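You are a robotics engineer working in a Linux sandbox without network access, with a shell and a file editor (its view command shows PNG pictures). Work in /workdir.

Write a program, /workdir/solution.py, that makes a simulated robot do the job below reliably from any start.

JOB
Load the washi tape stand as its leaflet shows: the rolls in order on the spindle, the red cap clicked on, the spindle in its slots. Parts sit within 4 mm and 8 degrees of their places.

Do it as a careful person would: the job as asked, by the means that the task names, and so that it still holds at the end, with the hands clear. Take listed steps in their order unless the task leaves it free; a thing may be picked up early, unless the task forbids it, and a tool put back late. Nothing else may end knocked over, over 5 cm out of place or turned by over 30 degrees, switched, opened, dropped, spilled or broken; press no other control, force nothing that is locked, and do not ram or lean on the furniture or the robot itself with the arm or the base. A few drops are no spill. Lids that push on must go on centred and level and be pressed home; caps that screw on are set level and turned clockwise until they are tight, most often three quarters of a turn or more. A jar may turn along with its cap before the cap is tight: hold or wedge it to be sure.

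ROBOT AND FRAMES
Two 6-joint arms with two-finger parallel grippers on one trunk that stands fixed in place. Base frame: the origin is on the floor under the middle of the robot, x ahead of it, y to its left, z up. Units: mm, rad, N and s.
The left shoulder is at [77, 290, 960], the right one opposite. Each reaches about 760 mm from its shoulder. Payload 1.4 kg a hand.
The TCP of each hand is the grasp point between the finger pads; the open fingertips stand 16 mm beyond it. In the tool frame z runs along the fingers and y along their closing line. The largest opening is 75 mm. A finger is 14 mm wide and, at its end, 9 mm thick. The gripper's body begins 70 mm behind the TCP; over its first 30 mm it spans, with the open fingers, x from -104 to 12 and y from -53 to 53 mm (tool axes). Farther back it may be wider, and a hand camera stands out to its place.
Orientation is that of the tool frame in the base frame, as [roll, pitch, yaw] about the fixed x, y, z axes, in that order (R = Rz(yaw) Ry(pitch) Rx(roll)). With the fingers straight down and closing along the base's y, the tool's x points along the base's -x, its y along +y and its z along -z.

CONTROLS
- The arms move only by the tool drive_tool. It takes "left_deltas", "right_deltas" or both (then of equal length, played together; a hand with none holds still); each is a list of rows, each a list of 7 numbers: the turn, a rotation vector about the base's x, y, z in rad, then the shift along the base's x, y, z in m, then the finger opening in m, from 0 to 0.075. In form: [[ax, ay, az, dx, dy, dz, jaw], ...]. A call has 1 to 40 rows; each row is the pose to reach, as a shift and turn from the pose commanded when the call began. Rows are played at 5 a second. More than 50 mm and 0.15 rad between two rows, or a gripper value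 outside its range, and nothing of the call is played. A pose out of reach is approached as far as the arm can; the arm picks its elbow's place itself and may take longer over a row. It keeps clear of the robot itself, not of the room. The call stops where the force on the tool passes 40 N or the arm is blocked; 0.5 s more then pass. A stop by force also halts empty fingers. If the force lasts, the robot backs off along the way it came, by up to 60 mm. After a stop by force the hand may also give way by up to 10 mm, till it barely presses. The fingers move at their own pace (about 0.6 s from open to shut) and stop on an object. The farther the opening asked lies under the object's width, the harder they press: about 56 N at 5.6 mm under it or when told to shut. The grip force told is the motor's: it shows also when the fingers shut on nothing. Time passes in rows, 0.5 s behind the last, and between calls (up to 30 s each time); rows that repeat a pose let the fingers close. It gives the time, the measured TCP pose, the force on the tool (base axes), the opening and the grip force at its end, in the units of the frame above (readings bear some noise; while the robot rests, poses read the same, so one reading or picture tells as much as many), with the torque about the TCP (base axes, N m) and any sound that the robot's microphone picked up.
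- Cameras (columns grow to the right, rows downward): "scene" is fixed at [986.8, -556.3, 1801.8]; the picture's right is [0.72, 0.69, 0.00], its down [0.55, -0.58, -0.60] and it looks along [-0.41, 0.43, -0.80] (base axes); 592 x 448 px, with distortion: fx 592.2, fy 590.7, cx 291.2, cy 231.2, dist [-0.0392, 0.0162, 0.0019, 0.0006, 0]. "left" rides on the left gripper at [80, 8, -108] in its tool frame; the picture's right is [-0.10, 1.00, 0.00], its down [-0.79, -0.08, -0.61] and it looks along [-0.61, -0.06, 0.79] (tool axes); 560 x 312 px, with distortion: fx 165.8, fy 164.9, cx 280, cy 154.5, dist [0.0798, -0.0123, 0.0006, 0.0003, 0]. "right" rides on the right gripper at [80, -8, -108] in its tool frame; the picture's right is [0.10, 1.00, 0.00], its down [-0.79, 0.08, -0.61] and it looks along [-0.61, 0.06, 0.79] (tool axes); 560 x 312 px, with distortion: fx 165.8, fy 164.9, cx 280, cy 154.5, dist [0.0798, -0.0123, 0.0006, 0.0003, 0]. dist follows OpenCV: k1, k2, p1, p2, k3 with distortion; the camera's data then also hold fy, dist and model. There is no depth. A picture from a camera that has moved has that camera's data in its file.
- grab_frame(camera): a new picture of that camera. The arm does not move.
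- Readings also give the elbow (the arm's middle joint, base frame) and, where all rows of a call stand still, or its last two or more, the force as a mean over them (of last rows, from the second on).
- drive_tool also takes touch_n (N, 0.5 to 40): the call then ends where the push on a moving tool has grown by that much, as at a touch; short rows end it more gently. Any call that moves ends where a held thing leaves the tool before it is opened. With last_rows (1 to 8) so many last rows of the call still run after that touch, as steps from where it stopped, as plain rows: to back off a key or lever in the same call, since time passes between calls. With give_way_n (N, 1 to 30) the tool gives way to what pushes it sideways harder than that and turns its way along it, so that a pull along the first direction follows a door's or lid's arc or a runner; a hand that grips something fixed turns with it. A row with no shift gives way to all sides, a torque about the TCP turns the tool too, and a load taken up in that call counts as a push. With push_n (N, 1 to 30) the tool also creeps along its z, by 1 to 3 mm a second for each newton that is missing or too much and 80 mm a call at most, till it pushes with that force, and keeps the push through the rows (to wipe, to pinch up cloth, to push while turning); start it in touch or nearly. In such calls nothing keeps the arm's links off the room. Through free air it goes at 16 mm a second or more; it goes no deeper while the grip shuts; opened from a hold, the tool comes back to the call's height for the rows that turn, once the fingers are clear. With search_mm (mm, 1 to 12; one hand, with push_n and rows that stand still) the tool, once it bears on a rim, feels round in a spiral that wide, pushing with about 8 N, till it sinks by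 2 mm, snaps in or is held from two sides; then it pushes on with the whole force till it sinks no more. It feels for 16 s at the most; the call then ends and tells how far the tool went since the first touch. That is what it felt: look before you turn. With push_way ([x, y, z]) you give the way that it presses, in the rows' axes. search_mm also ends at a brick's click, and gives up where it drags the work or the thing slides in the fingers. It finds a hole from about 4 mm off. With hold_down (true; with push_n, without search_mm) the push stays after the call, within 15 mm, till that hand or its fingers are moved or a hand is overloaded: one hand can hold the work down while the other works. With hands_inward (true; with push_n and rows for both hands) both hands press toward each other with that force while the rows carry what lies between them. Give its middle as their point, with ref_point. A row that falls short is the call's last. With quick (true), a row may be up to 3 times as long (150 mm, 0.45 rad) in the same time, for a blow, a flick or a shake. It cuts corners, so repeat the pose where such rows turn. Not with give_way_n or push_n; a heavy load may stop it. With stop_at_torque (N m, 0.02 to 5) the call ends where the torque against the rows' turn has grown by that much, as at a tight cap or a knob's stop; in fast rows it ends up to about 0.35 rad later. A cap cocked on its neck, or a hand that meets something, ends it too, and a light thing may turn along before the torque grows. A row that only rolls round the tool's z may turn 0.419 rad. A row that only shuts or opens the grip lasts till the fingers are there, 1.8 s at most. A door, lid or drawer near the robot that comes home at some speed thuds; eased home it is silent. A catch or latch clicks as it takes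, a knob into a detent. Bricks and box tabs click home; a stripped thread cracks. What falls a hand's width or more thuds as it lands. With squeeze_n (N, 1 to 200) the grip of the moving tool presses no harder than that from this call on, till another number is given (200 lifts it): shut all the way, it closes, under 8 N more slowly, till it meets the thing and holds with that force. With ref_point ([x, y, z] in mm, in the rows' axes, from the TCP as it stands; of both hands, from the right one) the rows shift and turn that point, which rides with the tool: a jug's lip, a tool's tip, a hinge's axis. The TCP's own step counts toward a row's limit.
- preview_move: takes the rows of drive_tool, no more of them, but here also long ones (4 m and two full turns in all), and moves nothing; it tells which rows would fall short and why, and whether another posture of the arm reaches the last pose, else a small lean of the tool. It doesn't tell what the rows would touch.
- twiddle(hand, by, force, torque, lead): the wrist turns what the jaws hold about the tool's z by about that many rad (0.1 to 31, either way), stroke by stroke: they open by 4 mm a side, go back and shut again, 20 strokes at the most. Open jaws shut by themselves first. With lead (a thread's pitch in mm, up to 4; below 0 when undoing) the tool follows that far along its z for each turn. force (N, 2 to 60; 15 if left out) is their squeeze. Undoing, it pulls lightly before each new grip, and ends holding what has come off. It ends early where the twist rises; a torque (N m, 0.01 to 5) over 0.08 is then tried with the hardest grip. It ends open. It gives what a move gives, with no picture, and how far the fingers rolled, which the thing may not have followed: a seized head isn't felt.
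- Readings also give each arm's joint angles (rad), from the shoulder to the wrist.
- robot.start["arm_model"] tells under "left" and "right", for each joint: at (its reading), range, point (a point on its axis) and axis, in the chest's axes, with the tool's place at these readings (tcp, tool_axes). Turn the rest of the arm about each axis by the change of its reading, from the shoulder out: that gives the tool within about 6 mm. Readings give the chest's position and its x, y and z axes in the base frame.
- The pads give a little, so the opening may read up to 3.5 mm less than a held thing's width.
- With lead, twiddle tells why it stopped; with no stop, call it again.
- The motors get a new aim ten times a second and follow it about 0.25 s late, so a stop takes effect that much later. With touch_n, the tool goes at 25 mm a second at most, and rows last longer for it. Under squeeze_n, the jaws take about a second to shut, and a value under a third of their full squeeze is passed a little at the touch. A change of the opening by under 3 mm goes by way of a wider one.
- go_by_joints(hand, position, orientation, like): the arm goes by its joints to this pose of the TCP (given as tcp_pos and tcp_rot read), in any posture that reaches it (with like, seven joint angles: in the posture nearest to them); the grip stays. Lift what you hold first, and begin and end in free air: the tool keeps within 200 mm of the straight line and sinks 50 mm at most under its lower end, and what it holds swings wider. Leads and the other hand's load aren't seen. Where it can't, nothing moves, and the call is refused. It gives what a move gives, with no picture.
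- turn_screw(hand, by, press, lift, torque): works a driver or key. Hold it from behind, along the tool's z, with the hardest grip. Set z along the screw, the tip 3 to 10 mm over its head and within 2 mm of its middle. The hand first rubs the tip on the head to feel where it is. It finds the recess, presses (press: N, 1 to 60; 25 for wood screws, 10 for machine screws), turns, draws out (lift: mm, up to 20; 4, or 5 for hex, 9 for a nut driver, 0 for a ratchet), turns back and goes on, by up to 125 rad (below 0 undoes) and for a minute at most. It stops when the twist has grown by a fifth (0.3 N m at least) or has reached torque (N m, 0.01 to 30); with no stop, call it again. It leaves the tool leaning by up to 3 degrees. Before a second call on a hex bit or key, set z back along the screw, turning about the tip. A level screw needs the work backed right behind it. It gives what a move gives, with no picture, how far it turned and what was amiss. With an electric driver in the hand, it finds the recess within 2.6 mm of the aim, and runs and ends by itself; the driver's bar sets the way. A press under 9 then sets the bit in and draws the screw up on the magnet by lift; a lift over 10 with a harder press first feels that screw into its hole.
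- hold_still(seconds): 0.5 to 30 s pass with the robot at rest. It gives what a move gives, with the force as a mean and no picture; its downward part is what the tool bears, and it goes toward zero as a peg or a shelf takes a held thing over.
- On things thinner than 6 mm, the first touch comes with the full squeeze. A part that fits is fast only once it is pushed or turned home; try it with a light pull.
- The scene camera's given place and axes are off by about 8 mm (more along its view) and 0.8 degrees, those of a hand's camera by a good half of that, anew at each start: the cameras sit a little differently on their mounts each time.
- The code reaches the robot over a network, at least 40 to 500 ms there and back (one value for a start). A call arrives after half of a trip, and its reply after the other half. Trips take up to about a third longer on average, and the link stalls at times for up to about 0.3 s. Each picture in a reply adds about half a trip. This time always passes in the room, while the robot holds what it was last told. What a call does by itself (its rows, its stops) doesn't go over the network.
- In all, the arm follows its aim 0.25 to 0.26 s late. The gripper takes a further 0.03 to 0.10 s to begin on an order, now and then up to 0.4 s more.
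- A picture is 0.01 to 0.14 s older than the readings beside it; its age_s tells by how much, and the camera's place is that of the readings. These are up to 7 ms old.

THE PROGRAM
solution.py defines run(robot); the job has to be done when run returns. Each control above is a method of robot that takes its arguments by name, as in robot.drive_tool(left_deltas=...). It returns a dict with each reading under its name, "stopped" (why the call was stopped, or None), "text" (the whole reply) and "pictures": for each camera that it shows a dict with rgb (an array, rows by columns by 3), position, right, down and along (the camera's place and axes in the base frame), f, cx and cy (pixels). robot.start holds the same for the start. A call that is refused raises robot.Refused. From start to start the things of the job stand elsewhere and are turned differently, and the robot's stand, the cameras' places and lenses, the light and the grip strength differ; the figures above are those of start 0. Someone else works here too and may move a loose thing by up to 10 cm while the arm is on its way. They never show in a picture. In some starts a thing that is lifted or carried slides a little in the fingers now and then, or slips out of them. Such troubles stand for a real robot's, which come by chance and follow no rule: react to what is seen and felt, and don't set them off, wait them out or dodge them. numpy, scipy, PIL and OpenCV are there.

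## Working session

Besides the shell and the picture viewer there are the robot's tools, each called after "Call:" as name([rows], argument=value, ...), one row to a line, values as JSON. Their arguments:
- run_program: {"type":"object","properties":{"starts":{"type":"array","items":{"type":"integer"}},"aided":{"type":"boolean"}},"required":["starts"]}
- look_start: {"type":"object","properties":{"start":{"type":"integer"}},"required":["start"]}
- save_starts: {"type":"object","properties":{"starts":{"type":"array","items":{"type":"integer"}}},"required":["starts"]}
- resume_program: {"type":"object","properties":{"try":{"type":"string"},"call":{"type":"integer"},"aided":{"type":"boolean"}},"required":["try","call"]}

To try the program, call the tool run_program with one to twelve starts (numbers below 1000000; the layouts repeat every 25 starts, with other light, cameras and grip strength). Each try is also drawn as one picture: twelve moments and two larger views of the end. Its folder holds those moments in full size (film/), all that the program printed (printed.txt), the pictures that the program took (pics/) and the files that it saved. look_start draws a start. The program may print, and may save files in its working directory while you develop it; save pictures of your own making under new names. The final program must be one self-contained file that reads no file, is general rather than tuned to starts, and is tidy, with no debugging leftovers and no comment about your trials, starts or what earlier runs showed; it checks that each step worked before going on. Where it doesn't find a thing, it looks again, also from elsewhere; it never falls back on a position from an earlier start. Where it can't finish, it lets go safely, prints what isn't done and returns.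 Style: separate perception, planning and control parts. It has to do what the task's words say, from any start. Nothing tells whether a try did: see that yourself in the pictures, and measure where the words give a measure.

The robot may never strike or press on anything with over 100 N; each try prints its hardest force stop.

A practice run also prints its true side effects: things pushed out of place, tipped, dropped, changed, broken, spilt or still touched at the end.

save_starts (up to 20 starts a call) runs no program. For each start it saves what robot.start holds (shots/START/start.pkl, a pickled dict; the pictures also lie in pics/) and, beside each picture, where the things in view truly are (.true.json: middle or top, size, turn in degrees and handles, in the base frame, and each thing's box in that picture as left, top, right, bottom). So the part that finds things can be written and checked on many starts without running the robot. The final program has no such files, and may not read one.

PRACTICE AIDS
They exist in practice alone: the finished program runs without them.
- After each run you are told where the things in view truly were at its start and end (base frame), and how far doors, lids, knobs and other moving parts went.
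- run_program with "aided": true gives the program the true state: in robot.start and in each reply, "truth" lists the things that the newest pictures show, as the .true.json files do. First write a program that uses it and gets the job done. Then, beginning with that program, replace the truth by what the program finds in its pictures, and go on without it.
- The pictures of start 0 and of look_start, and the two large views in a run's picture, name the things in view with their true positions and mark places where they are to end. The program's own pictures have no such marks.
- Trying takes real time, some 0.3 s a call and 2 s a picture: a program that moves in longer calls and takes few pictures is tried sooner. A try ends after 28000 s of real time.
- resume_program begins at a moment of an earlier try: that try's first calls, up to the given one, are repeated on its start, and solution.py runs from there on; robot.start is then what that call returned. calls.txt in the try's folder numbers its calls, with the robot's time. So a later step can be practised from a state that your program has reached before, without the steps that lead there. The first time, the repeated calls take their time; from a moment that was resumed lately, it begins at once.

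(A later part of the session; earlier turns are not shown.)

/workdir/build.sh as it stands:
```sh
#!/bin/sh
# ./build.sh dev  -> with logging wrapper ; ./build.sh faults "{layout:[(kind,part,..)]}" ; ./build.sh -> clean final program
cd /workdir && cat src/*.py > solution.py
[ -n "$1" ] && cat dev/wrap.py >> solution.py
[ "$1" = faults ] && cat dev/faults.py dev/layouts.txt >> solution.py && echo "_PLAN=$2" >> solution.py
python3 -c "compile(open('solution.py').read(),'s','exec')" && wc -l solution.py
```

```bash
cd /workdir; cat src/40_planning.py
```

```text
# ======================================================================================
# Planning
# ======================================================================================

DOWN = np.diag([-1.0, 1.0, -1.0])
PAD = np.array([1.0, 0.0, 10.0])
FINGERTIP = np.array([0.0, 0.0, 16.0])
LET_GO = 13.0
STEEPEST_FALL = 55.0
BULKS = {**SHAPES, "stand": solid_shape(SHAPES["stand"].corners)}
SPINS = rigid(rotation=turns(UP, np.arange(0, 360, 10) * DEG))


class Grip:
    """A way to hold a round part: the tool's pose on it, and how wide it is between the pads."""

    def __init__(self, tool, width, cost=0.0, opening=None):
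        self.tool, self.width, self.cost = tool, width, cost
        self.opening = min(FULL_OPENING, width + 24) if opening is None else opening
        self.tilt = np.arctan2(-tool[2, 0], -tool[2, 2]) / DEG


def grip_at(tilt, height, width, cost=0.0):
    """The pads at this height; the fingers lean off the axis with the camera toward the foot."""
    rotation = turn(-tilt * DEG * Y) @ DOWN
    return Grip(rigid(height * UP - rotation @ PAD, rotation), width, cost)


def low_grip(tilt, floor, width):
    """The grip whose fingertips end at this height on the part."""
    sine, cosine = np.sin(tilt * DEG), np.cos(tilt * DEG)
    height = floor + (FINGERTIP[2] - PAD[2]) * cosine + 7 * abs(sine) - PAD[0] * sine
    return grip_at(tilt, height, width, ((tilt - 15) / 30) ** 2)


def hook(tilt, roll, height):
    """Shut fingertips that dip this far into a roll's core and bear on its near rim."""
    rotation = turn(-tilt * DEG * Y) @ DOWN @ turn(roll * DEG * UP)
    tip = (-CORE_RADIUS / 4, 0, height)
    return Grip(rigid(tip - rotation @ FINGERTIP, rotation), 0, (roll / 90) ** 2 / 2, opening=0)


def grips_for(members, upright=True):
    """The grips worth trying on a part; members are the part and those that ride on it."""
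    name, barrel = members[0], 2 * JOURNAL_RADIUS
    if "cap" in members[1:]:
        bands = [("teal", 0.5, 0.3), ("teal", 0.72, 0.0), ("blue", 0.45, 1.0)]
        return [grip_at(tilt, seat_height(roll) + share * ROLL_HEIGHT[roll], 2 * ROLL_RADIUS[roll], cost)
                for roll, share, cost in bands
                for tilt in (-90, -60, -52, -46, -40, -35, 20, 35, 50, 56, 62, 90)]
    if name == "spindle":
        bands = [(BARREL_TOP + 8, 2 * PEG_RADIUS, 2.0), (84, barrel, 0.0), (66, barrel, 0.5)]
        return [grip_at(tilt, height, width, cost) for height, width, cost in bands
                for tilt in ((-40, 10, 30, 50) if upright else (-60, -45, 60, 70, 78))]
    if name == "cap":
        floor, width = CAP_FLANGE + 3, barrel
        across = [grip_at(tilt, CAP_FLANGE / 2, 2 * FLANGE_RADIUS)
                  for tilt in (-165, -140, -110, -85, -70, 80, 92, 105, 120, 150, 180)]
    else:
        floor, width = max(3.0, ROLL_HEIGHT[name] - 17), 2 * ROLL_RADIUS[name]
        across = [grip_at(tilt, ROLL_HEIGHT[name] / 2, width) for tilt in (-55, 62, 75, 90, 102)]
    grips = [low_grip(tilt, floor, width) for tilt in (5, 12, 20, 28, 35, 41, 46, 50, 53)]
    return grips if upright else grips[::2] + across


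def slanted(name, grip):
    """A grip as the table sees it, for each slant at which the part can be set down. From a
    slant it falls upright when let go; from a steep one it at least ends on its side."""
    grips, shape = [Grip(grip.tool, grip.width)], SHAPES[name]
    if name != "spindle" and not -15 < grip.tilt < 55:
        for tilt in (50, 42) if grip.tilt > 0 else (-12, -24):
            slant = grip.tilt - tilt
            rotation = turn(slant * DEG * grip.tool[:3, 1])
            middle, lowest = rotation @ shape.middle, (shape.corners @ rotation[2]).min()
            cost = abs(slant) / 25 + 5 * (abs(slant) > STEEPEST_FALL)
            grips.append(Grip(rigid((*-middle[:2], -lowest), rotation) @ grip.tool, grip.width, cost))
    return grips


def landings(name):
    """The poses on the spindle where a part may be let go. The first roll may slide the last bit."""
    drops = {"cap": [0], LEAFLET_ORDER[0]: [2, 10, 18]}.get(name, [2])
    return rigid((seat_height(name) + np.array(drops))[:, None] * UP)


def lead_in(name):
    """How far a part is lowered onto its seat."""
    return PEG_TOP + 15 - seat_height(name)


def unwieldiness(name, grip):
    """What it costs to fit a part with this grip: a slanted hand gives way as it presses."""
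    if name != "cap":
        return 0.0
    return np.inf if abs(grip.tilt) > 44 else (max(0.0, grip.tilt - 20) / 10) ** 2


def shortfall(gap, least, ample):
    """A cost that is zero for an ample gap, grows as it narrows, and is infinite below the least."""
    return np.where(gap < least, np.inf, 3 * np.clip((ample - gap) / (ample - least), 0, 1) ** 2)


def least(costs):
    """The index of the smallest cost."""
    return np.unravel_index(costs.argmin(), costs.shape)


class Move:
    """What a hand is to do next with a part: "pick" it, "drag" it, "set down" or "deliver" it.

    tool is where the hand goes for that, part is the part's pose there, and pull is how far it
    is dragged. cost covers all the moves up to the delivery."""

    def __init__(self, action=None, cost=np.inf, hand=None, grip=None, tool=None, part=None, pull=None):
        self.action, self.cost, self.hand = action, cost, hand
        self.grip, self.tool, self.part, self.pull = grip, tool, part, pull

    def __lt__(self, other):
        return self.cost < other.cost


class Planner:
    """Chooses postures and ways that the arms can reach without touching what they shouldn't."""

    GOOD_ENOUGH, DETOUR, DRAG = 4.0, 2.0, 55.0

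    def __init__(self, tracker, ground):
        self.tracker, self.ground, self.chains = tracker, ground, tracker.chains
        self.failures = {hand: [] for hand in HANDS}
        self.first_places = [tracker.pose(name)[:3, 3] for name in tracker.parts()]
        self.finger_skins = {side: np.vstack([Convex(c).skin(8) for c in finger_bulk(side, 0)[:2]])
                             for side in (-1, 1)}
        self.carriage_skins = {side: Convex(finger_bulk(side, 0)[2]).skin(11) for side in (-1, 1)}
        self.body_skins = {}
        for hand in HANDS:
            housing = carry(tracker.given_mounts[hand], CAMERA_HOUSING)
            self.body_skins[hand] = np.vstack([Convex(PALM).skin(10), Convex(WRIST).skin(20),
                                               Convex(CAMERA_ROD).skin(14), Convex(housing).skin(12)])
        self.part_skins = {name: np.vstack([solid.skin(10) for solid, _ in shape.pieces])
                           for name, shape in SHAPES.items()}

    # ---- clearances

    def obstacles(self, leave_out=(), shapes=SHAPES):
        """The parts that no hand holds, as (shape, pose) pairs."""
        return [(shapes[name], self.tracker.pose(name)) for name in self.tracker.parts()
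                if name not in leave_out and self.tracker.holder(name) is None]

    @staticmethod
    def gaps(points, obstacles):
        """For each set of points in a stack, its least distance from the obstacles, up to 60."""
        gaps = np.full(points.shape[:-1], 60.0)
        for shape, pose in obstacles:
            near = np.sum((points - carry(pose, shape.middle)) ** 2, axis=-1) < (shape.radius + 30) ** 2
            if near.any():
                gaps[near] = np.minimum(gaps[near], shape.distance(carry(inverse(pose), points[near])))
        return gaps.min(axis=-1)

    def skeleton(self, hand, joints):
        """Points along the middle of the arm, from the elbow to the fingertips and the camera."""
        tool, points, _ = self.chains[hand].layout(joints)
        ends = carry(tool, [(-44, 0, -167), (-44, 0, -70), (0, 0, 0), (80, 0, -108)])
        links = [points[..., i, :] * share + points[..., i + 1, :] * (1 - share)
                 for i in (1, 2) for share in (0, 0.25, 0.5, 0.75)]
        return np.concatenate([np.stack(links, axis=-2), ends], axis=-2)

    def clearances(self, hand, joints, openings, finger_obstacles, body_obstacles):
        """For a stack of postures: the gap round the fingers at all these openings, that round
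        the rest of the hand, and how deep the arm may be in foreign things."""
        tools = self.chains[hand].tool(joints)
        fingers, carriages = (np.vstack([skins[side] + side * opening / 2 * Y
                                         for side in (-1, 1) for opening in set(openings)])
                              for skins in (self.finger_skins, self.carriage_skins))
        fingers = carry(tools, fingers)
        body = carry(tools, np.vstack([self.body_skins[hand], carriages]))
        finger_gap = np.minimum(self.gaps(fingers, finger_obstacles),
                                fingers[..., 2].min(axis=-1) - TABLE_Z + 4)
        body_gap = np.minimum(self.gaps(body, body_obstacles), body[..., 2].min(axis=-1) - TABLE_Z)
        skeleton = self.skeleton(hand, joints)
        hull = np.concatenate([fingers[:, ::5], body[:, ::3], skeleton[:, :9] - LINK_RADIUS * UP], axis=1)
        return finger_gap, body_gap, self.ground.intrusion(hull).max(axis=-1)

    def room_from_robot(self, hand, joints):
        """How far the hand stays outside the zones that the robot guards round its trunk, its
        own shoulder and the other arm when that is parked."""
        skeleton = self.skeleton(hand, joints - self.tracker.errors[hand])
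        camera, shoulder = skeleton[:, -1], self.chains[hand].points[1]
        trunk = np.maximum(skeleton[:, 8:, 0] - 195, skeleton[:, 8:, 2] - shoulder[2] + 40).min(axis=1)
        own = np.maximum(np.linalg.norm((camera - self.chains[hand].base)[:, :2], axis=1) - 115,
                         camera[:, 2] - shoulder[2] - 70)
        other = other_hand(hand)
        parked = self.skeleton(other, self.chains[other].solve(self.parking(other))[0])
        apart = np.linalg.norm(skeleton[:, :, None] - parked, axis=-1).min(axis=(1, 2)) - 150
        return np.minimum.reduce([trunk, own, apart / 3])

    # ---- postures

    def reach(self, hand, tools, seed=None):
        """The postures for a stack of tool poses, and a cost for how awkward they are."""
        chain = self.chains[hand]
        joints, reached = chain.solve(tools, seed, margin=0.02)
        read = joints - self.tracker.errors[hand]
        room = np.minimum(read - chain.low, chain.high - read)
        cost = (shortfall(room, 0.06, np.array([0.3, 0.3, 0.45, 0.25, 0.3, 0.25])).sum(axis=-1) / 2
                + 0.25 * ((joints[..., 4] - np.pi / 2) ** 2 + joints[..., 5] ** 2))
        return joints, np.where(reached, cost, np.inf)

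    def rate(self, hand, tools, rises, openings, finger_obstacles, body_obstacles):
        """What it costs to bring the tool down onto each of these poses from so far above."""
        costs, stand = np.full(len(tools), np.inf), self.obstacles(("spindle", *STACK), BULKS)
        lowest = carry(tools, np.vstack([PALM, [(80, 0, -108)]]))[..., 2].min(axis=-1)
        wrists = carry(tools, (-44, 0, -167)) - self.chains[hand].points[1]
        index = np.flatnonzero((lowest > TABLE_Z) & (np.linalg.norm(wrists, axis=-1) < 640))
        if len(index):
            joints, cost = self.reach(hand, tools[index])
            above = shifted(tools[index], rises[index, None] * UP)
            cost = (cost + self.reach(hand, above, joints)[1]) / 2
            index, joints, cost = (a[np.isfinite(cost)] for a in (index, joints, cost))
        if len(index):
            fingers, body, intrusion = self.clearances(hand, joints, openings,
                                                       finger_obstacles, body_obstacles)
            hemmed_in = self.gaps(carry(tools[index], self.body_skins[hand][::3]), stand) < 4
            costs[index] = (cost + shortfall(fingers, 0.5, 8) + shortfall(body, 4, 18) + 2 * hemmed_in
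                            + shortfall(self.room_from_robot(hand, joints), 0, 25)
                            + 1.5 * (intrusion > 0) + intrusion / 8)
        for failed in self.failures[hand]:
            near = np.linalg.norm(carry(tools, PALM[[0, -1]]) - carry(failed, PALM[[0, -1]]), axis=-1)
            costs += 2.5 * np.clip(1.5 - near.max(axis=-1) / 50, 0, 1)
        return costs

    def members_at(self, name, pose):
        """A part and its riders as (shape, pose) pairs, with the part at this pose."""
        return [(SHAPES[member], pose @ self.tracker.pose(member, name))
                for member in self.tracker.group(name)]

    def headroom(self, name, pose, tools):
        """How far the tool must rise from these poses for its fingertips to clear a part."""
        top = max(carry(at, shape.corners)[:, 2].max() for shape, at in self.members_at(name, pose))
        return np.maximum(25, top + 28 - tools[..., 2, 3])

    def holds(self, name, poses, grips, wanted=True, rise=0.0, openings=None):
        """By hand, grip and pose of a part: the least cost of holding it so, and the tool's pose.
        wanted tells by hand and grip which ones to work out."""
        costs = np.full((len(HANDS), len(grips), len(poses)), np.inf)
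        tools = np.zeros(costs.shape + (4, 4))
        members = self.tracker.group(name)
        others = self.obstacles(members)
        openings = openings or [max(grip.opening for grip in grips)]
        between_rolls = len(members) > 1 and "cap" not in members
        if between_rolls:
            openings = [2 * JOURNAL_RADIUS, max(openings)]
        for h, row in enumerate(np.broadcast_to(wanted, costs.shape[:2])):
            chosen = np.flatnonzero(row)
            for p, pose in enumerate(poses if len(chosen) else ()):
                options = np.concatenate([pose @ SPINS @ grips[g].tool for g in chosen])
                rises = np.maximum(rise, self.headroom(name, pose, options))
                own = self.members_at(name, pose)
                rated = self.rate(HANDS[h], options, rises, openings, others + own[1:] * between_rolls,
                                  others + own).reshape(len(chosen), -1)
                costs[h, chosen, p] = rated.min(axis=1)
                tools[h, chosen, p] = options[rated.argmin(axis=1) + len(SPINS) * np.arange(len(chosen))]
        return costs, tools

    # ---- moves

    def releases(self, name, goals, grips, wanted, rise=0.0):
        """Like holds, for poses where the part is let go."""
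        widths = [grip.width for grip in grips]
        return self.holds(name, goals, grips, wanted, rise, [min(widths), max(widths) + LET_GO])

    def set_downs(self, name, spots, grips, wanted):
        """Like releases, for the best slant of the part with each grip."""
        options = [(g, option) for g, grip in enumerate(grips) for option in slanted(name, grip)]
        owners, options = np.array([g for g, _ in options]), [option for _, option in options]
        costs, tools = self.releases(name, spots, options, np.array(wanted)[:, owners])
        costs += np.array([[option.cost] for option in options])
        best = np.stack([np.where(owners[:, None] == g, costs, np.inf).argmin(axis=1)
                         for g in range(len(grips))], axis=1)
        return (np.where(owners[best] == np.arange(len(grips))[:, None],
                         np.take_along_axis(costs, best, axis=1), np.inf),
                np.take_along_axis(tools, best[..., None, None], axis=1))

    def deliveries(self, name, goals, grips, wanted, rise):
        costs, tools = self.releases(name, goals, grips, wanted, rise)
        return costs + np.array([[unwieldiness(name, grip)] for grip in grips]), tools

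    def room_at(self, name, places):
        """The gap that a part would have round it at these places on the table."""
        rim = ring(SHAPES[name].corners[:, 0].max(), 8, 12)
        points = np.asarray(places)[..., None, :] + rim
        gaps = self.gaps(points, self.obstacles(self.tracker.group(name)))
        return np.where(self.ground.intrusion(points).max(axis=-1) > 0, 0, gaps)

    def spots(self, name):
        """Roomy places among those where the kit stood, where a part can be set down."""
        pairs = itertools.combinations_with_replacement(self.first_places, 2)
        places = np.array([(*(a + b)[:2] / 2, TABLE_Z) for a, b in pairs])
        merit = np.minimum(self.room_at(name, places), 45) - np.abs(places[:, 0] - 430) / 10
        spots = []
        for place in places[np.argsort(-merit)]:
            if self.room_at(name, place) > 15 and all(np.linalg.norm(place - s) > 50 for s in spots):
                spots.append(place)
        return [rigid(place) for place in spots[:6]]

    def loading_cost(self, name, pose):
        """What it would cost to fit this part, and at last the cap, on a spindle at this pose."""
        return max(self.deliveries(part, pose @ landings(part), grips_for([part]), True,
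                                   lead_in(part))[0].min() for part in {name, "cap"})

    def stopovers(self, name, goals, rise):
        """Places where a part can change hands or grips, and the cost of going on from each."""
        spots, grips = self.spots(name), grips_for(self.tracker.group(name))
        onward = self.deliveries(name, goals, grips, True, rise)[0].min(axis=2, keepdims=True)
        picks = self.holds(name, spots, grips, np.isfinite(onward[..., 0]))[0]
        costs = picks + onward + np.array([[grip.cost] for grip in grips])
        return spots, costs.min(axis=(0, 1)) + self.DETOUR

    def next_move(self, name, goals, rise=0.0):
        """The next move toward one of a part's goal poses, which it is lowered onto by rise."""
        if self.tracker.holder(name):
            return self._carry_on(name, goals, rise)
        move = self._pick(name, goals, rise)
        if move.cost > 2 * self.GOOD_ENOUGH and name in LEAFLET_ORDER and self.tracker.is_upright(name):
            move = min(move, self._drag(name))
        return move

    def _pick(self, name, goals, rise):
        upright, poses = self.tracker.is_upright(name), [self.tracker.pose(name)]
        if name in LEAFLET_ORDER and not upright:
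            poses.append(poses[0] @ upside_down(name))
        grips = grips_for(self.tracker.group(name), upright)
        costs, tools = self.holds(name, poses, grips)
        picks, ways_up = costs.min(axis=2) + [grip.cost for grip in grips], costs.argmin(axis=2)
        usable = np.isfinite(picks)
        onward = self.deliveries(name, goals, grips, usable, rise)[0].min(axis=2)
        if usable.any() and (picks + onward).min() > picks.min() + self.GOOD_ENOUGH:
            spots, later = self.stopovers(name, goals, rise)
            costs = self.set_downs(name, spots, grips, usable)[0] + later
            onward = np.minimum(onward, costs.min(axis=2, initial=np.inf))
        h, g = least(picks + onward)
        return Move("pick", picks[h, g] + onward[h, g], HANDS[h], grips[g], tools[h, g, ways_up[h, g]],
                    poses[0])

    def _drag(self, name):
        """Hook a roll that lies too far off and pull it toward an arm."""
        pose, best = self.tracker.pose(name), Move()
        hooks = [hook(tilt, roll, ROLL_HEIGHT[name] - 4)
                 for tilt in (36, 44, 50, 56, 60) for roll in (-90, -68, -45, 0, 45, 68, 90)]
        costs, tools = self.holds(name, [pose], hooks)
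        others = self.obstacles([name])
        for h, g in np.argwhere(np.isfinite(costs[..., 0])):
            tool, hand = tools[h, g, 0], HANDS[h]
            inward = unit((self.chains[hand].base - pose[:3, 3]) * (1, 1, 0))
            for angle in (0, -20, 20, -40, 40):
                pull = self.DRAG * turn(angle * DEG * UP) @ inward
                shifts = np.linspace(0, 1, 7)[1:, None] * pull
                room = self.room_at(name, pose[:3, 3] + shifts)
                along = self.rate(hand, shifted(tool, shifts), np.full(6, 25), [0], others, others)
                cost = (2 * self.GOOD_ENOUGH + (costs[h, g, 0] + along.max()) / 4 + hooks[g].cost
                        + shortfall(room.min(), 2, 20) + 2 * angle_between(-pull, tool[:3, 2] * (1, 1, 0)))
                best = min(best, Move("drag", cost, hand, hooks[g], tool, pose, pull))
        return best

    def _carry_on(self, name, goals, rise):
        hand = self.tracker.holder(name)
        grip = Grip(self.tracker.pose(hand, name), self.tracker.openings[hand])
        costs, tools = self.deliveries(name, goals, [grip], [[h == hand] for h in HANDS], rise)
        index = least(costs)
        move = Move("deliver", costs[index], hand, grip, tools[index], goals[index[2]])
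        if move.cost > self.GOOD_ENOUGH:
            move = min(move, self.set_down(name, *self.stopovers(name, goals, rise)))
        return move

    def set_down(self, name, spots, later=0.0):
        """The best of these spots for a held part, given what it costs to go on from each."""
        hand = self.tracker.holder(name)
        grip = Grip(self.tracker.pose(hand, name), self.tracker.openings[hand])
        if not spots:
            return Move()
        costs, tools = self.set_downs(name, spots, [grip], [[h == hand] for h in HANDS])
        index = least(costs + later)
        return Move("set down", (costs + later)[index], hand, grip, tools[index],
                    tools[index] @ inverse(grip.tool))

    def parking(self, hand):
        """A tool pose high up near the arm's shoulder, with the camera toward the work."""
        base = self.chains[hand].base
        inward = -np.sign(base[1]) * 35 * DEG
        return rigid((base[0] + 180, 1.05 * base[1], TABLE_Z + 285),
                     turn(inward * UP) @ turn(-8 * DEG * Y) @ DOWN)

    def clear_height(self, hand):
        """The height at which the tool, with its load, is above the parts round it."""
        tracker, tool = self.tracker, self.tracker.pose(hand)
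        hanging = [tool[2, 3] - carry(tracker.pose(name), SHAPES[name].corners)[:, 2].min()
                   for name in tracker.parts() if tracker.holder(name) == hand]
        tops = [carry(pose, shape.corners)[:, 2].max() for shape, pose in self.obstacles()
                if np.linalg.norm((pose - tool)[:2, 3]) < shape.radius + 45]
        return max(tops + [TABLE_Z + 40]) + max(hanging + [FINGERTIP[2]]) + 20

    def lookouts(self):
        """Hands and tool poses from which their cameras see the table from other sides."""
        for sideways, hand in itertools.product((40, 250), HANDS):
            base = self.chains[hand].base
            place = np.array([430, np.sign(base[1]) * sideways, TABLE_Z + 200])
            yield hand, rigid(place, turn(np.arctan2(*(place - base)[1::-1]) / 2 * UP) @ DOWN)

    # ---- ways

    def way(self, hand, goal, opening):
        """Postures that lead from where the arm is to a tool pose, over what stands between."""
        chain, start = self.chains[hand], self.tracker.true_joints(hand)
        end = chain.solve(goal, margin=0.02)[0]
        if np.linalg.norm(carry(chain.tool(end), PALM) - carry(goal, PALM), axis=1).max() > 20:
            return None
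        obstacles, options = self.obstacles(shapes=BULKS), []
        load = [carry(self.tracker.pose(name, hand), self.part_skins[name])
                for name in self.tracker.parts() if self.tracker.holder(name) == hand]
        ends = chain.tool(np.array([start, end]))
        for height in (0, 70, 110, 150, 190, 240, 300):
            rises = np.maximum(0, TABLE_Z + height - ends[:, 2, 3])
            over = chain.solve(shifted(ends, rises[:, None] * UP), np.array([start, end]), 0.08)[0]
            corners = [start] + [q for q, rise in zip(over, rises) if rise > 0] + [end]
            path = np.vstack([np.linspace(a, b, 2 + int(np.abs(a - b).max() / 0.04))
                              for a, b in zip(corners, corners[1:])])
            fingers, body, intrusion = self.clearances(hand, path, [opening], obstacles, obstacles)
            gaps = np.minimum(fingers, body)
            if load:
                points = carry(chain.tool(path), np.vstack(load))
                gaps = np.minimum.reduce([gaps, self.gaps(points, obstacles),
                                          points[..., 2].min(axis=-1) - TABLE_Z])
                intrusion = np.maximum(intrusion, self.ground.intrusion(points - 15 * UP).max(axis=-1))
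            tools = chain.tool(path)[:, :3, 3]
            wanted = np.minimum.reduce([np.full(len(path), 22.0)] + [
                gaps[i] + 0.4 * np.linalg.norm(tools - tools[i], axis=1) - 2 for i in (0, -1)])
            room = self.room_from_robot(hand, path)
            fault = (np.maximum(0, wanted - gaps).max()
                     + np.maximum(0, min(10, room[0], room[-1]) - room).max() / 2
                     + np.maximum(0, intrusion - max(intrusion[0], intrusion[-1])).max() / 5)
            options.append((fault + height / 200, np.array(corners)))
            if fault == 0:
                break
        return min(options, key=lambda option: option[0])[1]


def aligned(tool, part, goal):
    """The tool's pose after the least move that lays a held part's axis onto the goal's."""
    rotation = swing(part[:3, 2], goal[:3, 2])
    return rigid(goal[:3, 3] + rotation @ (tool[:3, 3] - part[:3, 3]), rotation @ tool[:3, :3])
```

```bash
cd /workdir; cat src/50_control.py; cat dev/wrap.py dev/faults.py
```

```text
# ======================================================================================
# Control
# ======================================================================================

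class Setback(Exception):
    """A step did not go as planned."""

    gravity = 1


class Impasse(Setback):
    """No way was found to go on."""

    gravity = 8


class Stuck(Setback):
    """An arm did not get to a tool pose."""

    def __init__(self, hand, tool, why):
        super().__init__(f"the {hand} arm did not get there: {why}")
        self.hand, self.tool = hand, tool


class Arm:
    """Moves one arm. Its joints are soft and stick, so each aim leads its goal by the lag
    that friction and load cause, and that lag is learnt as the arm moves."""

    STIFFNESS = np.array([80, 80, 80, 10, 10, 10]) * 1000.0
    FRICTION = np.array([0.007, 0.022, 0.019, 0.019, 0.013, 0.012])
    RUN_UP = np.array([0.016, 0.025, 0.025, 0.025, 0.025, 0.025])

    def __init__(self, robot, hand, tracker):
        self.robot, self.hand, self.tracker, self.chain = robot, hand, tracker, tracker.chains[hand]
        self.command, self.command_known = pose_from_reading(robot.start, hand), True
        self.jaw = FULL_OPENING
        self.friction, self.sag = self.FRICTION.copy(), np.zeros(6)
        self.weight = 0.0
        self.sounds = ""

    @property
    def joints(self):
        return self.tracker.joints[self.hand]

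    @property
    def opening(self):
        return self.tracker.openings[self.hand]

    def tool(self):
        return self.tracker.pose(self.hand)

    def _note(self, reply):
        self.sounds += str(reply.get("heard", ""))
        for hand in HANDS:
            self.tracker.arm_moved(hand, pose_from_reading(reply, hand), reply[hand + "_gripper_width"])

    def _send(self, poses):
        """Play tool poses as rows."""
        for first in range(0, len(poses), 40):
            part = poses[first:first + 40]
            rows = np.column_stack([rotvec_of(part[:, :3, :3] @ self.command[:3, :3].T),
                                    (part[:, :3, 3] - self.command[:3, 3]) / 1000,
                                    np.full(len(part), self.jaw / 1000)])
            try:
                reply = self.robot.drive_tool(**{self.hand + "_deltas": rows.tolist()})
            except self.robot.Refused as refusal:
                raise Stuck(self.hand, poses[-1], refusal) from refusal
            self._note(reply)
            self.command = part[-1]
            trouble = reply["stopped"] or next((key for key in reply if "out of reach" in key), None)
            if trouble:
                self.command, self.command_known = pose_from_reading(reply, self.hand), False
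                raise Stuck(self.hand, poses[-1], trouble)

    def _play(self, aims):
        """Play joint aims, split where they lie too far apart for one row."""
        aims = np.clip(aims, self.chain.low + 0.005, self.chain.high - 0.005)
        poses, last = [], self.command
        for pose in self.chain.tool(aims):
            twist = twist_between(last, pose)
            count = int(max(np.linalg.norm(twist[:3]) / 48, np.linalg.norm(twist[3:]) / 0.145)) + 1
            poses += [nudge(last, twist * (i + 1) / count) for i in range(count)]
            last = pose
        self._send(np.array(poses))

    def _bearing(self, path, push=0.0):
        """The aims that hold these postures against the load's weight and push down so hard."""
        lever = self.chain.tool_and_jacobian(path)[1][..., 2, :]
        return path + self.sag + lever * (self.weight - push) / self.STIFFNESS

    def _follow(self, path, push=0.0):
        """Run through postures (as read) and come to rest on the last."""
        steps = np.diff(np.vstack([self.joints, path]), axis=0)
        moving = np.abs(steps).sum(axis=0) > 0.003
        aims = self._bearing(path, push)
        led = aims + np.sign(steps) * moving * self.friction
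        self._play(np.vstack([led, led[-1], aims[-1]]))

    def _learn(self, goal, directions):
        miss = np.clip(goal - self.joints, -0.02, 0.02)
        self.sag = np.clip(self.sag + 0.35 * miss * np.abs(directions), -0.04, 0.04)
        self.friction = np.clip(self.friction + 0.3 * miss * directions,
                                0.3 * self.FRICTION, 2.5 * self.FRICTION)

    def _posture_for(self, tool, exact=True):
        joints, reached = self.chain.solve(tool, self.tracker.true_joints(self.hand))
        if exact and not np.all(reached):
            raise Stuck(self.hand, tool.reshape(-1, 4, 4)[-1], "it is out of reach")
        return joints - self.tracker.errors[self.hand]

    def travel(self, corners):
        """Go through free air by way of these true postures, easing in and out of each leg."""
        path = []
        corners = corners - self.tracker.errors[self.hand]
        for a, b in zip(corners, corners[1:]):
            twist = twist_between(*self.chain.tool(np.array([a, b])))
            count = 2 + int(max(np.linalg.norm(twist[:3]) / 26, np.abs(b - a).max() / 0.09))
            shares = np.arange(1, count + 1) / count
            path.append(a + np.outer((shares + (1 - np.cos(np.pi * shares)) / 2) / 2, b - a))
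        self._follow(np.vstack(path))

    def glide(self, tool, step=6.0, exact=True, push=0.0):
        """Take the tool straight to a pose, so many mm a row, bearing down with this force."""
        start = self.tool()
        twist = twist_between(start, tool)
        count = 1 + int(max(np.linalg.norm(twist[:3]), 150 * np.linalg.norm(twist[3:])) / step)
        poses = np.array([nudge(start, twist * (i + 1) / count) for i in range(count)])
        self._follow(self._posture_for(poses, exact), push)

    def descend(self, tool):
        """Glide down through free air, and learn from how that ends."""
        goal = self._posture_for(tool)
        way = goal - self.joints
        self.glide(tool)
        self._learn(goal, np.sign(way) * (np.abs(way) > 0.01))

    def rise(self, height, step=12.0):
        """Go straight up, or as nearly so as the arm can."""
        self.glide(shifted(self.tool(), height * UP), step, exact=False)

    def settle(self, tool, tolerance=0.8):
        """Come to rest on a pose exactly, with a run-up in the way that the joints will go on down."""
        goal = self._posture_for(tool)
        onward = np.linalg.solve(self.chain.tool_and_jacobian(goal)[1], np.r_[-UP, 0, 0, 0])
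        directions = np.where(onward < -1e-4, -1, 1)
        for _ in range(3):
            leads = [-self.friction - self.RUN_UP] * 2 + [
                self.friction - share * self.RUN_UP for share in (1, 0.5, 0, 0)] + [0]
            self._play(np.array([self._bearing(goal) + directions * lead for lead in leads]))
            self._learn(goal, directions)
            if np.linalg.norm(self.tool()[:3, 3] - tool[:3, 3]) < tolerance:
                break

    def press(self, tool, force):
        """Push straight down with this force where the tool is to be at this pose."""
        goal = self._posture_for(tool)
        self._play(np.array([self._bearing(goal, share * force) for share in (0.7, 0.8, 0.9, 1, 1)]))

    def set_jaw(self, opening):
        self.jaw = float(np.clip(opening, 0, FULL_OPENING))
        self._send(np.array([self.command] * 2))

    def pause(self, seconds):
        self._note(self.robot.hold_still(seconds=seconds))

    def anchor(self):
        """After a stop the commanded pose is uncertain: give it anew, in free air."""
        if not self.command_known:
            pose = self.chain.tool(self.joints)
            try:
                self._note(self.robot.go_by_joints(
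                    hand=self.hand, position=pose[:3, 3].tolist(),
                    orientation=Rotation.from_matrix(pose[:3, :3]).as_euler("xyz").tolist()))
            except self.robot.Refused:
                return
            self.command, self.command_known = pose, True


# ---- DEV WRAPPER (not part of the final program)
import pickle as _pk, time as _tm, traceback as _tb
np.set_printoptions(suppress=True, linewidth=200, precision=1)
_SH={'tape stand':'stand','tape spindle':'spindle','yellow washi tape roll':'yellow','teal washi tape roll':'teal','pink washi tape roll':'pink','blue washi tape roll':'blue','spindle cap':'cap'}
_LOG=[]; _TR=[]; _G={}
def _t(*a): _TR.append(f"[{len(_LOG)-1}] "+' '.join(str(x) for x in a))
def _pack(o):
    o=dict(o); o['pictures']={c:{**p,'rgb':cv2.imencode('.png',np.asarray(p['rgb']))[1]} for c,p in (o.get('pictures') or {}).items()}; return o
class _Robot:
    def __init__(s,r): s.r=r; s.start=r.start; s.Refused=r.Refused; _LOG.append(('start',{},_pack(r.start)))
    def __getattr__(s,n):
        def f(**k):
            o=getattr(s.r,n)(**k); _LOG.append((n,k,_pack(o))); _G['last']=o
            if 'left_force' in o: _G['arm']=o
            odd={a:b for a,b in o.items() if not(a.startswith(('left_','right_','chest','left joints','right joints')) or a in('t','text','pictures','truth','stopped','taken','stops so far') or a.startswith('stopped in'))}
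            if odd or o.get('stopped'): _t('   ODD',n,o.get('stopped'),odd)
            return o
        return f
def _wrap(cls,name,before=None,after=None):
    if not hasattr(cls,name): return
    f=getattr(cls,name)
    def g(self,*a,**k):
        if before: before(self,*a,**k)
        r=f(self,*a,**k)
        if after: after(self,r,*a,**k)
        return r
    setattr(cls,name,g)
def _miss(arm,tool):
    now=arm.tool(); return f"miss {now[:3,3]-tool[:3,3]} {np.degrees(rotvec_of(now[:3,:3]@tool[:3,:3].T))} F {_G['arm'].get(arm.hand+'_force')}"
_ST=[]
def _follow(v,r):
    _ST.append((max(j for j in range(len(_LOG)) if v.source in _LOG[j][2]['pictures']),v.source,v.tracker.snapshot(),dict(v.tracker.joints),dict(v.tracker.openings),set(v.seen)))
    tr=v.tracker; s=' '.join(f"{n[:2]}{m.quality*100:.0f}"+('' if n in v.seen else f'!{m.in_view:.1f}') for n,m in v.matches.items() if m.in_view>.05)
    if not s: return
    T={_SH[t['name']]:t for t in _G.get('last',{}).get('truth',[]) or [] if t['name'] in _SH}
    held=[n for n in tr.parts() if tr.parent[n] in HANDS]
    for n in held:
        b='stand' if n=='spindle' else 'spindle'
        if b not in tr.parts(): continue
        mid=lambda k: carry(tr.pose(k),[0,0,SHAPES[k].middle[2]])
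        s+=f" | {n}-{b} {mid(n)-mid(b)} tilt {np.degrees(angle_between(tr.pose(n)[:3,2],UP)):.0f} grip {Grip(tr.pose(tr.holder(n),n),0).tilt:.0f} {tr.pose(n,tr.holder(n))[:3,3].round()}"
        if n in T and b in T: s+=f" TRUE {np.array(T[n]['centre'])-T[b]['centre']} tilt {T[n].get('tilt')}/{T[b].get('tilt')}"
    _t('  look',v.camera[:5],s)
def _state(se,r,*a):
    tr=se.tracker; _t('SURVEY',' '.join(f"{n[:2]}{tuple(int(x) for x in carry(tr.pose(n),SHAPES[n].middle))}"+('' if tr.is_upright(n) else f'/{np.degrees(angle_between(tr.pose(n)[:3,2],UP)):.0f}') for n in tr.parts() if tr.parent[n] is None),'lost',tr.lost or '')
_wrap(View,'follow_all',after=_follow)
_wrap(View,'_retry',after=lambda v,r,f,*a,**k:_t('  retry',f,sorted(v.seen)))
_wrap(Senses,'survey',after=_state)
_wrap(Senses,'_find',after=lambda se,r,n,v,tumbled:len(_LOG)>1 and _t('  find',n,'tumbled' if tumbled else '',r,se.tracker.pose(n)[:3,3].round()))
_wrap(Arm,'settle',after=lambda a,r,tool,*x,**k:_t('  settle',_miss(a,tool)))
_wrap(Arm,'glide',after=lambda a,r,tool,*x,**k:_t('  glide',_miss(a,tool)))
_wrap(Arm,'press',after=lambda a,r,tool,f,*x,**k:_t('  press',f,_miss(a,tool),a.sounds))
_wrap(Arm,'travel',after=lambda a,r,c:_t('  travel',a.hand,len(c),a.tool()[:3,3].round(),_miss(a,a.chain.tool(c[-1]))))
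_wrap(Arm,'set_jaw',after=lambda a,r,o:_t('  jaw',round(o),a.opening))
_wrap(Planner,'next_move',after=lambda p,m,n,*a,**k:_t('PLAN',n,m.action,f'{m.cost:.1f}',m.hand,m.grip and round(m.grip.tilt),p.tracker.pose(n)[:3,3].round(),'' if m.part is None else m.part[:3,3].round(),'' if m.pull is None else (m.pull.round(),Grip(m.grip.tool,0).tool[2,:3].round(2))))
_wrap(Setback,'__init__',after=lambda s,r,*a:_t('SETBACK',*a))
_real_run=run
def run(robot):
    t0=_tm.time(); c0=_tm.process_time()
    try: _real_run(_Robot(robot))
    except Exception as e:
        _t(_tb.format_exc()); print('EXC',repr(e),_tb.format_exc()[-300:])
    finally:
        print('calls',len(_LOG),'pics',sum(n=='grab_frame' for n,_,_ in _LOG),'real %.0f cpu %.0f'%(_tm.time()-t0,_tm.process_time()-c0),'t',max(o.get('t',0) for _,_,o in _LOG))
        open('trace.txt','w').write('\n'.join(_TR)+'\n'); _pk.dump(_LOG,open('log.pkl','wb')); _pk.dump([(a,b,(c[0].astype('f4'),*c[1:]),*d) for a,b,c,*d in _ST],open('states.pkl','wb'))


# ---- FAULT INJECTION (dev only). _PLAN: spindle xy of the layout -> list of faults
def _layout(robot):
    c=[t for t in robot.start['truth'] if t['name']=='tape spindle'][0]['centre']
    return min(_LAYOUTS,key=lambda k:np.hypot(_LAYOUTS[k][0]-c[0],_LAYOUTS[k][1]-c[1]))
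_TODO=[]
_travel0=Arm.travel
def _travel(arm,corners):
    load=arm.tracker.load(arm.hand)
    if _TODO and _TODO[0][0]=='drop' and _TODO[0][1]==load:
        _,_,share=_TODO.pop(0); x=share*(len(corners)-1); i=min(int(x),len(corners)-2)
        _travel0(arm,np.vstack([corners[:i+1],corners[i]+(x-i)*(corners[i+1]-corners[i])]))
        _t('FAULT drop',load,arm.tracker.pose(load)[:3,3].round())
        arm.set_jaw(arm.opening+12); arm.set_jaw(0)
        raise Stuck(arm.hand,arm.tool(),'injected drop')
    _travel0(arm,corners)
Arm.travel=_travel
_pick0=Handler.pick
def _pick(job,name,move):
    if _TODO and _TODO[0][0]=='knock' and _TODO[0][1]==name:
        _TODO.pop(0); arm=job.arms[move.hand]; sp=job.tracker.pose('spindle')[:3,3]; base=arm.chain.base
        d=unit((np.array([470,0,0])-sp)*(1,1,0)); R=turn(np.arctan2(*(sp-base)[1::-1])*UP)@turn(-20*DEG*Y)@DOWN
        job.park(other_hand(move.hand)); arm.jaw=0
        job.go(move.hand,rigid(sp-40*d+170*UP,R)); arm.glide(rigid(sp-40*d+108*UP,R)); arm.glide(rigid(sp+35*d+108*UP,R),8); arm.rise(60); arm.set_jaw(75)
        _t('FAULT knock'); raise Setback('injected knock')
    _pick0(job,name,move)
    if _TODO and _TODO[0][0]=='turn' and _TODO[0][1]==name:
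        _,_,angle,heading=_TODO.pop(0); arm=job.arms[move.hand]; tr=job.tracker
        held=tr.pose(name,arm.hand); place=job.planner.spots(name)[0][:3,3]
        for hd in heading+np.array([0,30,-30,60,-60,90,-90,120,-120,180]):
            goal=rigid(place+UP*(SHAPES[name].radius+10),turn(hd*DEG*UP)@turn(angle*DEG*Y))
            for up in (0,15,30,50):
                tools=shifted(goal,up*UP)@rigid(-SHAPES[name].middle)@SPINS@inverse(held)
                o=job.planner.obstacles(); c=job.planner.rate(arm.hand,tools,np.full(36,25),[70],o,o)
                if np.isfinite(c.min()): break
            if np.isfinite(c.min()): break
        tool=tools[c.argmin()]; job.go(arm.hand,shifted(tool,30*UP)); arm.glide(tool)
        _t('FAULT turn',name,hd,up,c.min()); arm.set_jaw(arm.opening+14); arm.rise(60); arm.set_jaw(0)
        raise Stuck(arm.hand,arm.tool(),'injected drop')
Handler.pick=_pick
_run1=run
def run(robot):
    _TODO.extend(_PLAN.get(_layout(robot),[])); _run1(robot)
```

```bash
cd /workdir; cat src/60_job.py
```

```text
# ======================================================================================
# The job
# ======================================================================================

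class Handler:
    """The basic acts: looking, going, picking up and letting go, each one checked."""

    def __init__(self, robot):
        chains = {hand: Chain(robot.start, hand) for hand in HANDS}
        self.senses = Senses(robot, chains)
        self.tracker = self.senses.tracker
        self.planner = Planner(self.tracker, self.senses.ground)
        self.arms = {hand: Arm(robot, hand, self.tracker) for hand in HANDS}

    # ---- looking

    def unseen(self, names, *sources):
        """Those of these parts that no new picture shows where they should be."""
        for cameras in (sources, ("scene",)):
            seen = self.senses.look(*cameras)
            if self.senses.displaced:
                raise Setback("the " + " and the ".join(sorted(self.senses.displaced)) + " moved")
            names = [name for name in names if seen.isdisjoint(self.tracker.group(name))]
            if not names or "scene" in cameras:
                return names

    def expect(self, names, *sources):
        for name in self.unseen(names, *sources):
            raise Setback(f"the {name} is not where it should be")

    def locate(self, *names):
        """See that these parts' places are known, looking from more and more sides."""
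        views = [(hand, self.planner.parking(hand)) for hand in HANDS] + list(self.planner.lookouts())
        while not set(names) <= set(self.tracker.parts()):
            if not views:
                raise Impasse("can't find the " + " and the ".join(self.tracker.lost.intersection(names)))
            hand, tool = views.pop(0)
            self.park(other_hand(hand))
            self.go(hand, tool)
            self.senses.survey()

    # ---- going

    def go(self, hand, tool):
        arm = self.arms[hand]
        arm.anchor()
        way = self.planner.way(hand, tool, max(arm.opening, arm.jaw))
        if way is None:
            raise Stuck(hand, tool, "it is out of reach")
        arm.travel(way)

    def park(self, hand):
        tool = self.planner.parking(hand)
        if np.linalg.norm(self.arms[hand].tool()[:3, 3] - tool[:3, 3]) > 40:
            self.go(hand, tool)

    def aim(self, name, move):
        """A move's tool pose, corrected by where the hand's camera now shows the part."""
        self.expect([name], move.hand)
        return aligned(move.tool, move.part, self.tracker.pose(name))

    def hover(self, name, move):
        """Bring the hand to rest right above the pose that it is to take on a part."""
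        arm, rise = self.arms[move.hand], self.planner.headroom(name, move.part, move.tool)
        self.park(other_hand(move.hand))
        arm.jaw = move.grip.opening
        self.go(move.hand, shifted(move.tool, (rise + 15) * UP))
        arm.settle(shifted(self.aim(name, move), rise * UP), 1.5)

    def straddle(self, name, move):
        """Bring the open fingers down round a part."""
        self.hover(name, move)
        arm, tool = self.arms[move.hand], self.aim(name, move)
        for tolerance in (2.8, 3.6, 4.6):
            arm.descend(tool)
            self.tracker.loosen(name, spread_on_table(move.part, 1, 0))
            tool = self.aim(name, move)
            if np.linalg.norm((tool - arm.tool())[:3, 3]) < tolerance:
                return
            arm.rise(20)
        raise Stuck(move.hand, move.tool, f"the fingers won't come down round the {name}")

    def line_up(self, name, base, goal, height, tolerance):
        """Hold a part exactly so high over its goal, a pose on another part."""
        tracker, arm = self.tracker, self.arms[self.tracker.holder(name)]
        tracker.loosen(name, spread(2, 2))
        self.expect([name, base], arm.hand, "scene")
        tool = self.tool_for(name, base, goal, height)
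        for attempt in range(5):
            arm.settle(tool, min(tolerance, 0.8))
            self.expect([name, base], arm.hand)
            tool = self.tool_for(name, base, goal, height)
            if np.linalg.norm((tool - arm.tool())[:2, 3]) < tolerance + 0.25 * attempt:
                return
        raise Stuck(arm.hand, tool, f"the {name} won't line up with the {base}")

    def feed(self, name, goal, mouth, play):
        """Lower a lined-up part past the height where it goes over the spindle, in steps so
        short that it can't tip the spindle over by landing on it."""
        arm = self.arms[self.tracker.holder(name)]
        for depth in (5, 9, 13, 17):
            arm.glide(self.tool_for(name, "spindle", goal, mouth - depth), 4)
            *aside, above = self.offset(name, "spindle", goal)
            if np.hypot(*aside) > play or above < mouth - 4.5:
                break
        self.expect([name, "spindle"], arm.hand)
        *aside, above = self.offset(name, "spindle", goal)
        if np.hypot(*aside) > play or above > mouth - 2.5:
            raise Setback(f"the {name} did not go over the spindle")

    def tool_for(self, name, base, goal, height=0.0):
        """The tool's pose that puts a held part so high over a pose on another part."""
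        tracker = self.tracker
        return aligned(tracker.pose(tracker.holder(name)), tracker.pose(name),
                       shifted(tracker.pose(base) @ goal, height * UP))

    def offset(self, name, base, goal):
        """How far a part's middle is from where it would be at its goal, in the base's axes."""
        middle = (LOADED_LENGTH / 2 if name == "spindle" else SHAPES[name].middle[2]) * UP
        return carry(self.tracker.pose(name, base), middle) - carry(goal, middle)

    # ---- taking and leaving

    def pick(self, name, move):
        tracker, arm = self.tracker, self.arms[move.hand]
        self.straddle(name, move)
        arm.set_jaw(0)
        if not -4.5 < arm.opening - move.grip.width < 2.5:
            raise Setback(f"the fingers did not close on the {name}")
        held = tracker.pose(name, arm.hand)
        if name in LEAFLET_ORDER and not -65 < Grip(inverse(held), 0).tilt < 115:
            held = held @ upside_down(name)
        pinch = carry(inverse(held), PAD)[2] * UP
        rotation = swing(held[:3, 2], unit(held[:3, 2] * (1, 0, 1))) @ held[:3, :3]
        centred = rigid(carry(held, pinch) * (1, 0, 1) - rotation @ pinch, rotation)
        tracker.put(name, arm.hand, centred, spread(2, 2))
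        arm.weight = 0.2 * len(tracker.group(name))
        arm.rise(25, 8)
        tracker.unsettle_rolls(name)
        self.expect([name], arm.hand)

    def drag(self, name, move):
        """Bear lightly on a roll's rim and pull it nearer."""
        tracker, arm = self.tracker, self.arms[move.hand]
        self.hover(name, move)
        tool = self.aim(name, move)
        goal = shifted(tracker.pose(name), move.pull)
        tracker.put(name, None, goal, spread_on_table(goal, 20, 0))
        arm.glide(tool, 4, push=1.0)
        arm.glide(shifted(tool, move.pull), 4, push=1.5)
        arm.rise(40, 8)
        self.expect([name], arm.hand)

    def release(self, name, parent, local, doubt, rise):
        """Let a part go, draw the hand up, and see that the part stayed."""
        arm = self.arms[self.tracker.holder(name)]
        self.tracker.put(name, parent, local, doubt)
        arm.weight = 0.0
        arm.set_jaw(arm.opening + LET_GO)
        arm.rise(rise)
        if self.unseen([name], arm.hand):
            self.lost_hold_of(name)
            raise Setback(f"the {name} did not stay where it was put")

    def lost_hold_of(self, name):
        self.tracker.lose(name)
        self.senses.fallen.add(name)

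    def set_down(self, name, move):
        arm = self.arms[move.hand]
        self.go(move.hand, shifted(move.tool, 35 * UP))
        self.expect([name], move.hand)
        arm.glide(self.tool_for(name, None, move.part, -0.5), 4)
        rest, slant = settled(name, move.part, np.eye(4)), angle_between(move.part[:3, 2], UP)
        self.release(name, None, rest, spread_on_table(rest, 4 + 10 * slant, 0),
                     self.planner.headroom(name, move.part, move.tool))
        if slant > STEEPEST_FALL * DEG:
            self.lost_hold_of(name)
            raise Setback(f"the {name} is turned only halfway up")

    def put_away(self, hand):
        """Set down whatever a hand holds."""
        load = self.tracker.load(hand)
        if load:
            move = self.planner.set_down(load, self.planner.spots(load))
            if not np.isfinite(move.cost):
                raise Impasse(f"no place found to set the {load} down")
            self.set_down(load, move)

    def fetch(self, name, base, goals, rise):
        """Get a part into a hand that can take it to one of these poses on another part or on
        the table. Returns the move that does that."""
        for hand in HANDS:
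            if self.tracker.load(hand) != name:
                self.put_away(hand)
        acts = {"pick": self.pick, "drag": self.drag, "set down": self.set_down}
        for _ in range(10):
            move = self.planner.next_move(name, self.tracker.pose(base) @ np.array(goals), rise)
            if not np.isfinite(move.cost):
                break
            if move.action == "deliver":
                self.park(other_hand(move.hand))
                return move
            acts[move.action](name, move)
        raise Impasse(f"no way found to take the {name} to its place")

    def bring(self, name, base, goals, rise):
        """Carry a part to so high over one of these poses on another part. Returns that pose."""
        move = self.fetch(name, base, goals, rise)
        self.go(move.hand, shifted(move.tool, (rise + 7) * UP))
        return inverse(self.tracker.pose(base)) @ move.part

    def withdraw(self):
        """After a setback: find out what the hands hold, and lift them clear."""
        self.arms["left"].pause(1.5)
        for hand, arm in self.arms.items():
            load = self.tracker.load(hand)
            if load and arm.opening < 8:
                self.lost_hold_of(load)
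                arm.weight = 0.0
            if not self.tracker.load(hand) and arm.jaw == 0 and arm.opening > 3:
                arm.set_jaw(arm.opening + LET_GO)
            height = self.planner.clear_height(hand) - arm.tool()[2, 3]
            if height > 3:
                arm.rise(height)


class Job(Handler):
    """The leaflet's steps. After a setback the work goes on from whatever the cameras then show."""

    PATIENCE = 24

    def __init__(self, robot):
        super().__init__(robot)
        self.end_shifts = itertools.cycle((0, 1.8, -1.8))

    def run(self):
        patience, trouble = self.PATIENCE, None
        while patience > 0:
            try:
                if trouble:
                    self.recover(trouble)
                self.work()
                print("Done: the rolls and the cap are on the spindle, and it lies in the stand.")
                return
            except Setback as setback:
                print("Setback:", setback)
                patience, trouble = patience - setback.gravity, setback
        self.give_up()

    def recover(self, trouble):
        self.withdraw()
        if isinstance(trouble, Stuck) and not self.senses.fallen:
            self.planner.failures[trouble.hand].append(trouble.tool)
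        for name in self.tracker.parts():
            if self.tracker.parent[name] is None:
                self.tracker.loosen(name, spread_on_table(self.tracker.pose(name), 2, 1))
        self.senses.survey()

    def steps_left(self):
        """The parts that aren't in their places yet, in the leaflet's order."""
        places = {**dict.fromkeys(STACK, "spindle"), "spindle": "stand"}
        return [name for name, place in places.items() if self.tracker.parent[name] != place]

    def work(self):
        while self.steps_left():
            name = self.steps_left()[0]
            self.locate(name, "stand" if name == "spindle" else "spindle")
            if name == "spindle":
                self.lay_in()
            elif not self.spindle_is_ready(name):
                self.set_up_spindle(name)
            elif name == "cap":
                self.fit_cap()
            else:
                self.thread(name)
        for hand in HANDS:
            self.park(hand)
        self.check_in_slots("scene")

    def spindle_is_ready(self, name):
        """Whether the spindle stands on the table where the arms can put this part on it."""
        return (self.tracker.is_upright("spindle") and not self.tracker.holder("spindle")
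                and np.isfinite(self.planner.loading_cost(name, self.tracker.pose("spindle"))))

    def set_up_spindle(self, name):
        """Stand the spindle on a free place that the arms reach well."""
        spots = [spot for spot in self.planner.spots("spindle")
                 if self.planner.loading_cost(name, spot) < Planner.GOOD_ENOUGH]
        if not spots:
            raise Impasse("no place found to stand the spindle on")
        self.set_down("spindle", self.fetch("spindle", None, spots, 30))

    def thread(self, roll):
        """Lower a roll over the standing spindle."""
        tracker, seat = self.tracker, seat_height(roll)
        goal = self.bring(roll, "spindle", landings(roll), lead_in(roll))
        arm, level = self.arms[tracker.holder(roll)], goal[2, 3]
        self.line_up(roll, "spindle", goal, PEG_TOP + 4 - level, 1.3)
        self.feed(roll, goal, BARREL_TOP - level, 4.5)
        arm.glide(self.tool_for(roll, "spindle", goal))
        tracker.loosen("spindle", spread_on_table(tracker.pose("spindle"), 2, 0))
        self.release(roll, "spindle", rigid(seat * UP), spread((1.5, 1.5, 0.5), 0.7), lead_in(roll) + 10)

    def fit_cap(self):
        """Set the cap over the peg and press it till it snaps on."""
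        goal = self.bring("cap", "spindle", landings("cap"), lead_in("cap"))
        arm = self.arms[self.tracker.holder("cap")]
        self.line_up("cap", "spindle", goal, PEG_TOP + 4 - BARREL_TOP, 0.7)
        self.feed("cap", goal, PEG_TOP - BARREL_TOP - 1, 3)
        seated = shifted(arm.tool(), -self.offset("cap", "spindle", goal)[2] * UP)
        if not (self.press_home(arm, seated) or self.cap_holds(arm, seated)):
            raise Setback("the cap did not click on")
        self.tracker.loosen("spindle", spread_on_table(self.tracker.pose("spindle"), 2, 0))
        self.release("cap", "spindle", goal, spread(0.5, 1), 35)

    @staticmethod
    def press_home(arm, seated):
        """Press harder and harder. Tells whether the cap was heard to snap on."""
        arm.sounds = ""
        with contextlib.suppress(Stuck):
            for force in (8, 12, 16, 20, 23):
                arm.press(seated, force)
                if "snap" in arm.sounds:
                    break
        arm.press(seated, 0)
        return "snap" in arm.sounds

    def cap_holds(self, arm, seated):
        """Lift the cap a little and see whether the spindle comes along."""
        tracker, standing = self.tracker, self.tracker.pose("spindle")
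        arm.rise(11, 4)
        tracker.loosen("spindle", spread((2, 2, 10), 2))
        self.senses.look(arm.hand, "scene")
        holds = tracker.pose("cap", "spindle")[2, 3] < BARREL_TOP + 4
        tracker.put("spindle", None, standing, spread_on_table(standing, 3, 0))
        if holds:
            arm.glide(seated, 4)
        return holds

    def lay_in(self):
        """Lower the loaded spindle into the stand's slots, its flanges between the uprights.
        Each further try aims a little toward one end or the other."""
        goal = self.bring("spindle", "stand", SLOT_POSES, 53)
        arm = self.arms[self.tracker.holder("spindle")]
        self.tracker.unsettle_rolls("spindle")
        aim = goal @ rigid(next(self.end_shifts) * UP)
        self.line_up("spindle", "stand", aim, 42, 1.2)
        for height in (14, -1):
            arm.glide(self.tool_for("spindle", "stand", aim, height), 4)
            self.tracker.loosen("spindle", spread(2, 2))
            self.expect(["spindle", "stand"], arm.hand)
            along, across, above = self.offset("spindle", "stand", goal)
            if abs(along) > 5 or abs(across) > 5 or above > height + 7:
                raise Setback("the spindle did not go into the slots")
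        self.tracker.unsettle_rolls("spindle")
        self.release("spindle", "stand", goal, spread(3, 3), 60)
        self.check_in_slots(arm.hand, "scene")

    def check_in_slots(self, *sources):
        if self.unseen(["spindle"], *sources):
            self.lost_hold_of("spindle")
            raise Setback("the spindle is gone from the stand")
        along, across, above = self.offset("spindle", "stand", SLOT_POSES[0])
        slant = np.arccos(abs(self.tracker.pose("spindle", "stand")[0, 2]))
        if np.hypot(across, above) > 4 or slant > 5 * DEG:
            self.tracker.detach("spindle", spread(3, 3))
            raise Setback("the spindle does not lie in both slots")

    def give_up(self):
        """Put down whatever is held, clear the hands, and say what is left to do."""
        with contextlib.suppress(Setback):
            self.withdraw()
        for hand in HANDS:
            with contextlib.suppress(Setback):
                self.put_away(hand)
            with contextlib.suppress(Setback):
                self.park(hand)
        print("Not done:", ", ".join("the spindle into the stand" if name == "spindle" else
                                     f"the {name} onto the spindle" for name in self.steps_left()))


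def run(robot):
    Job(robot).run()
```

```bash
cd /workdir; ./build.sh dev; cp -r src src_bak4
```

```text
2306 solution.py
```

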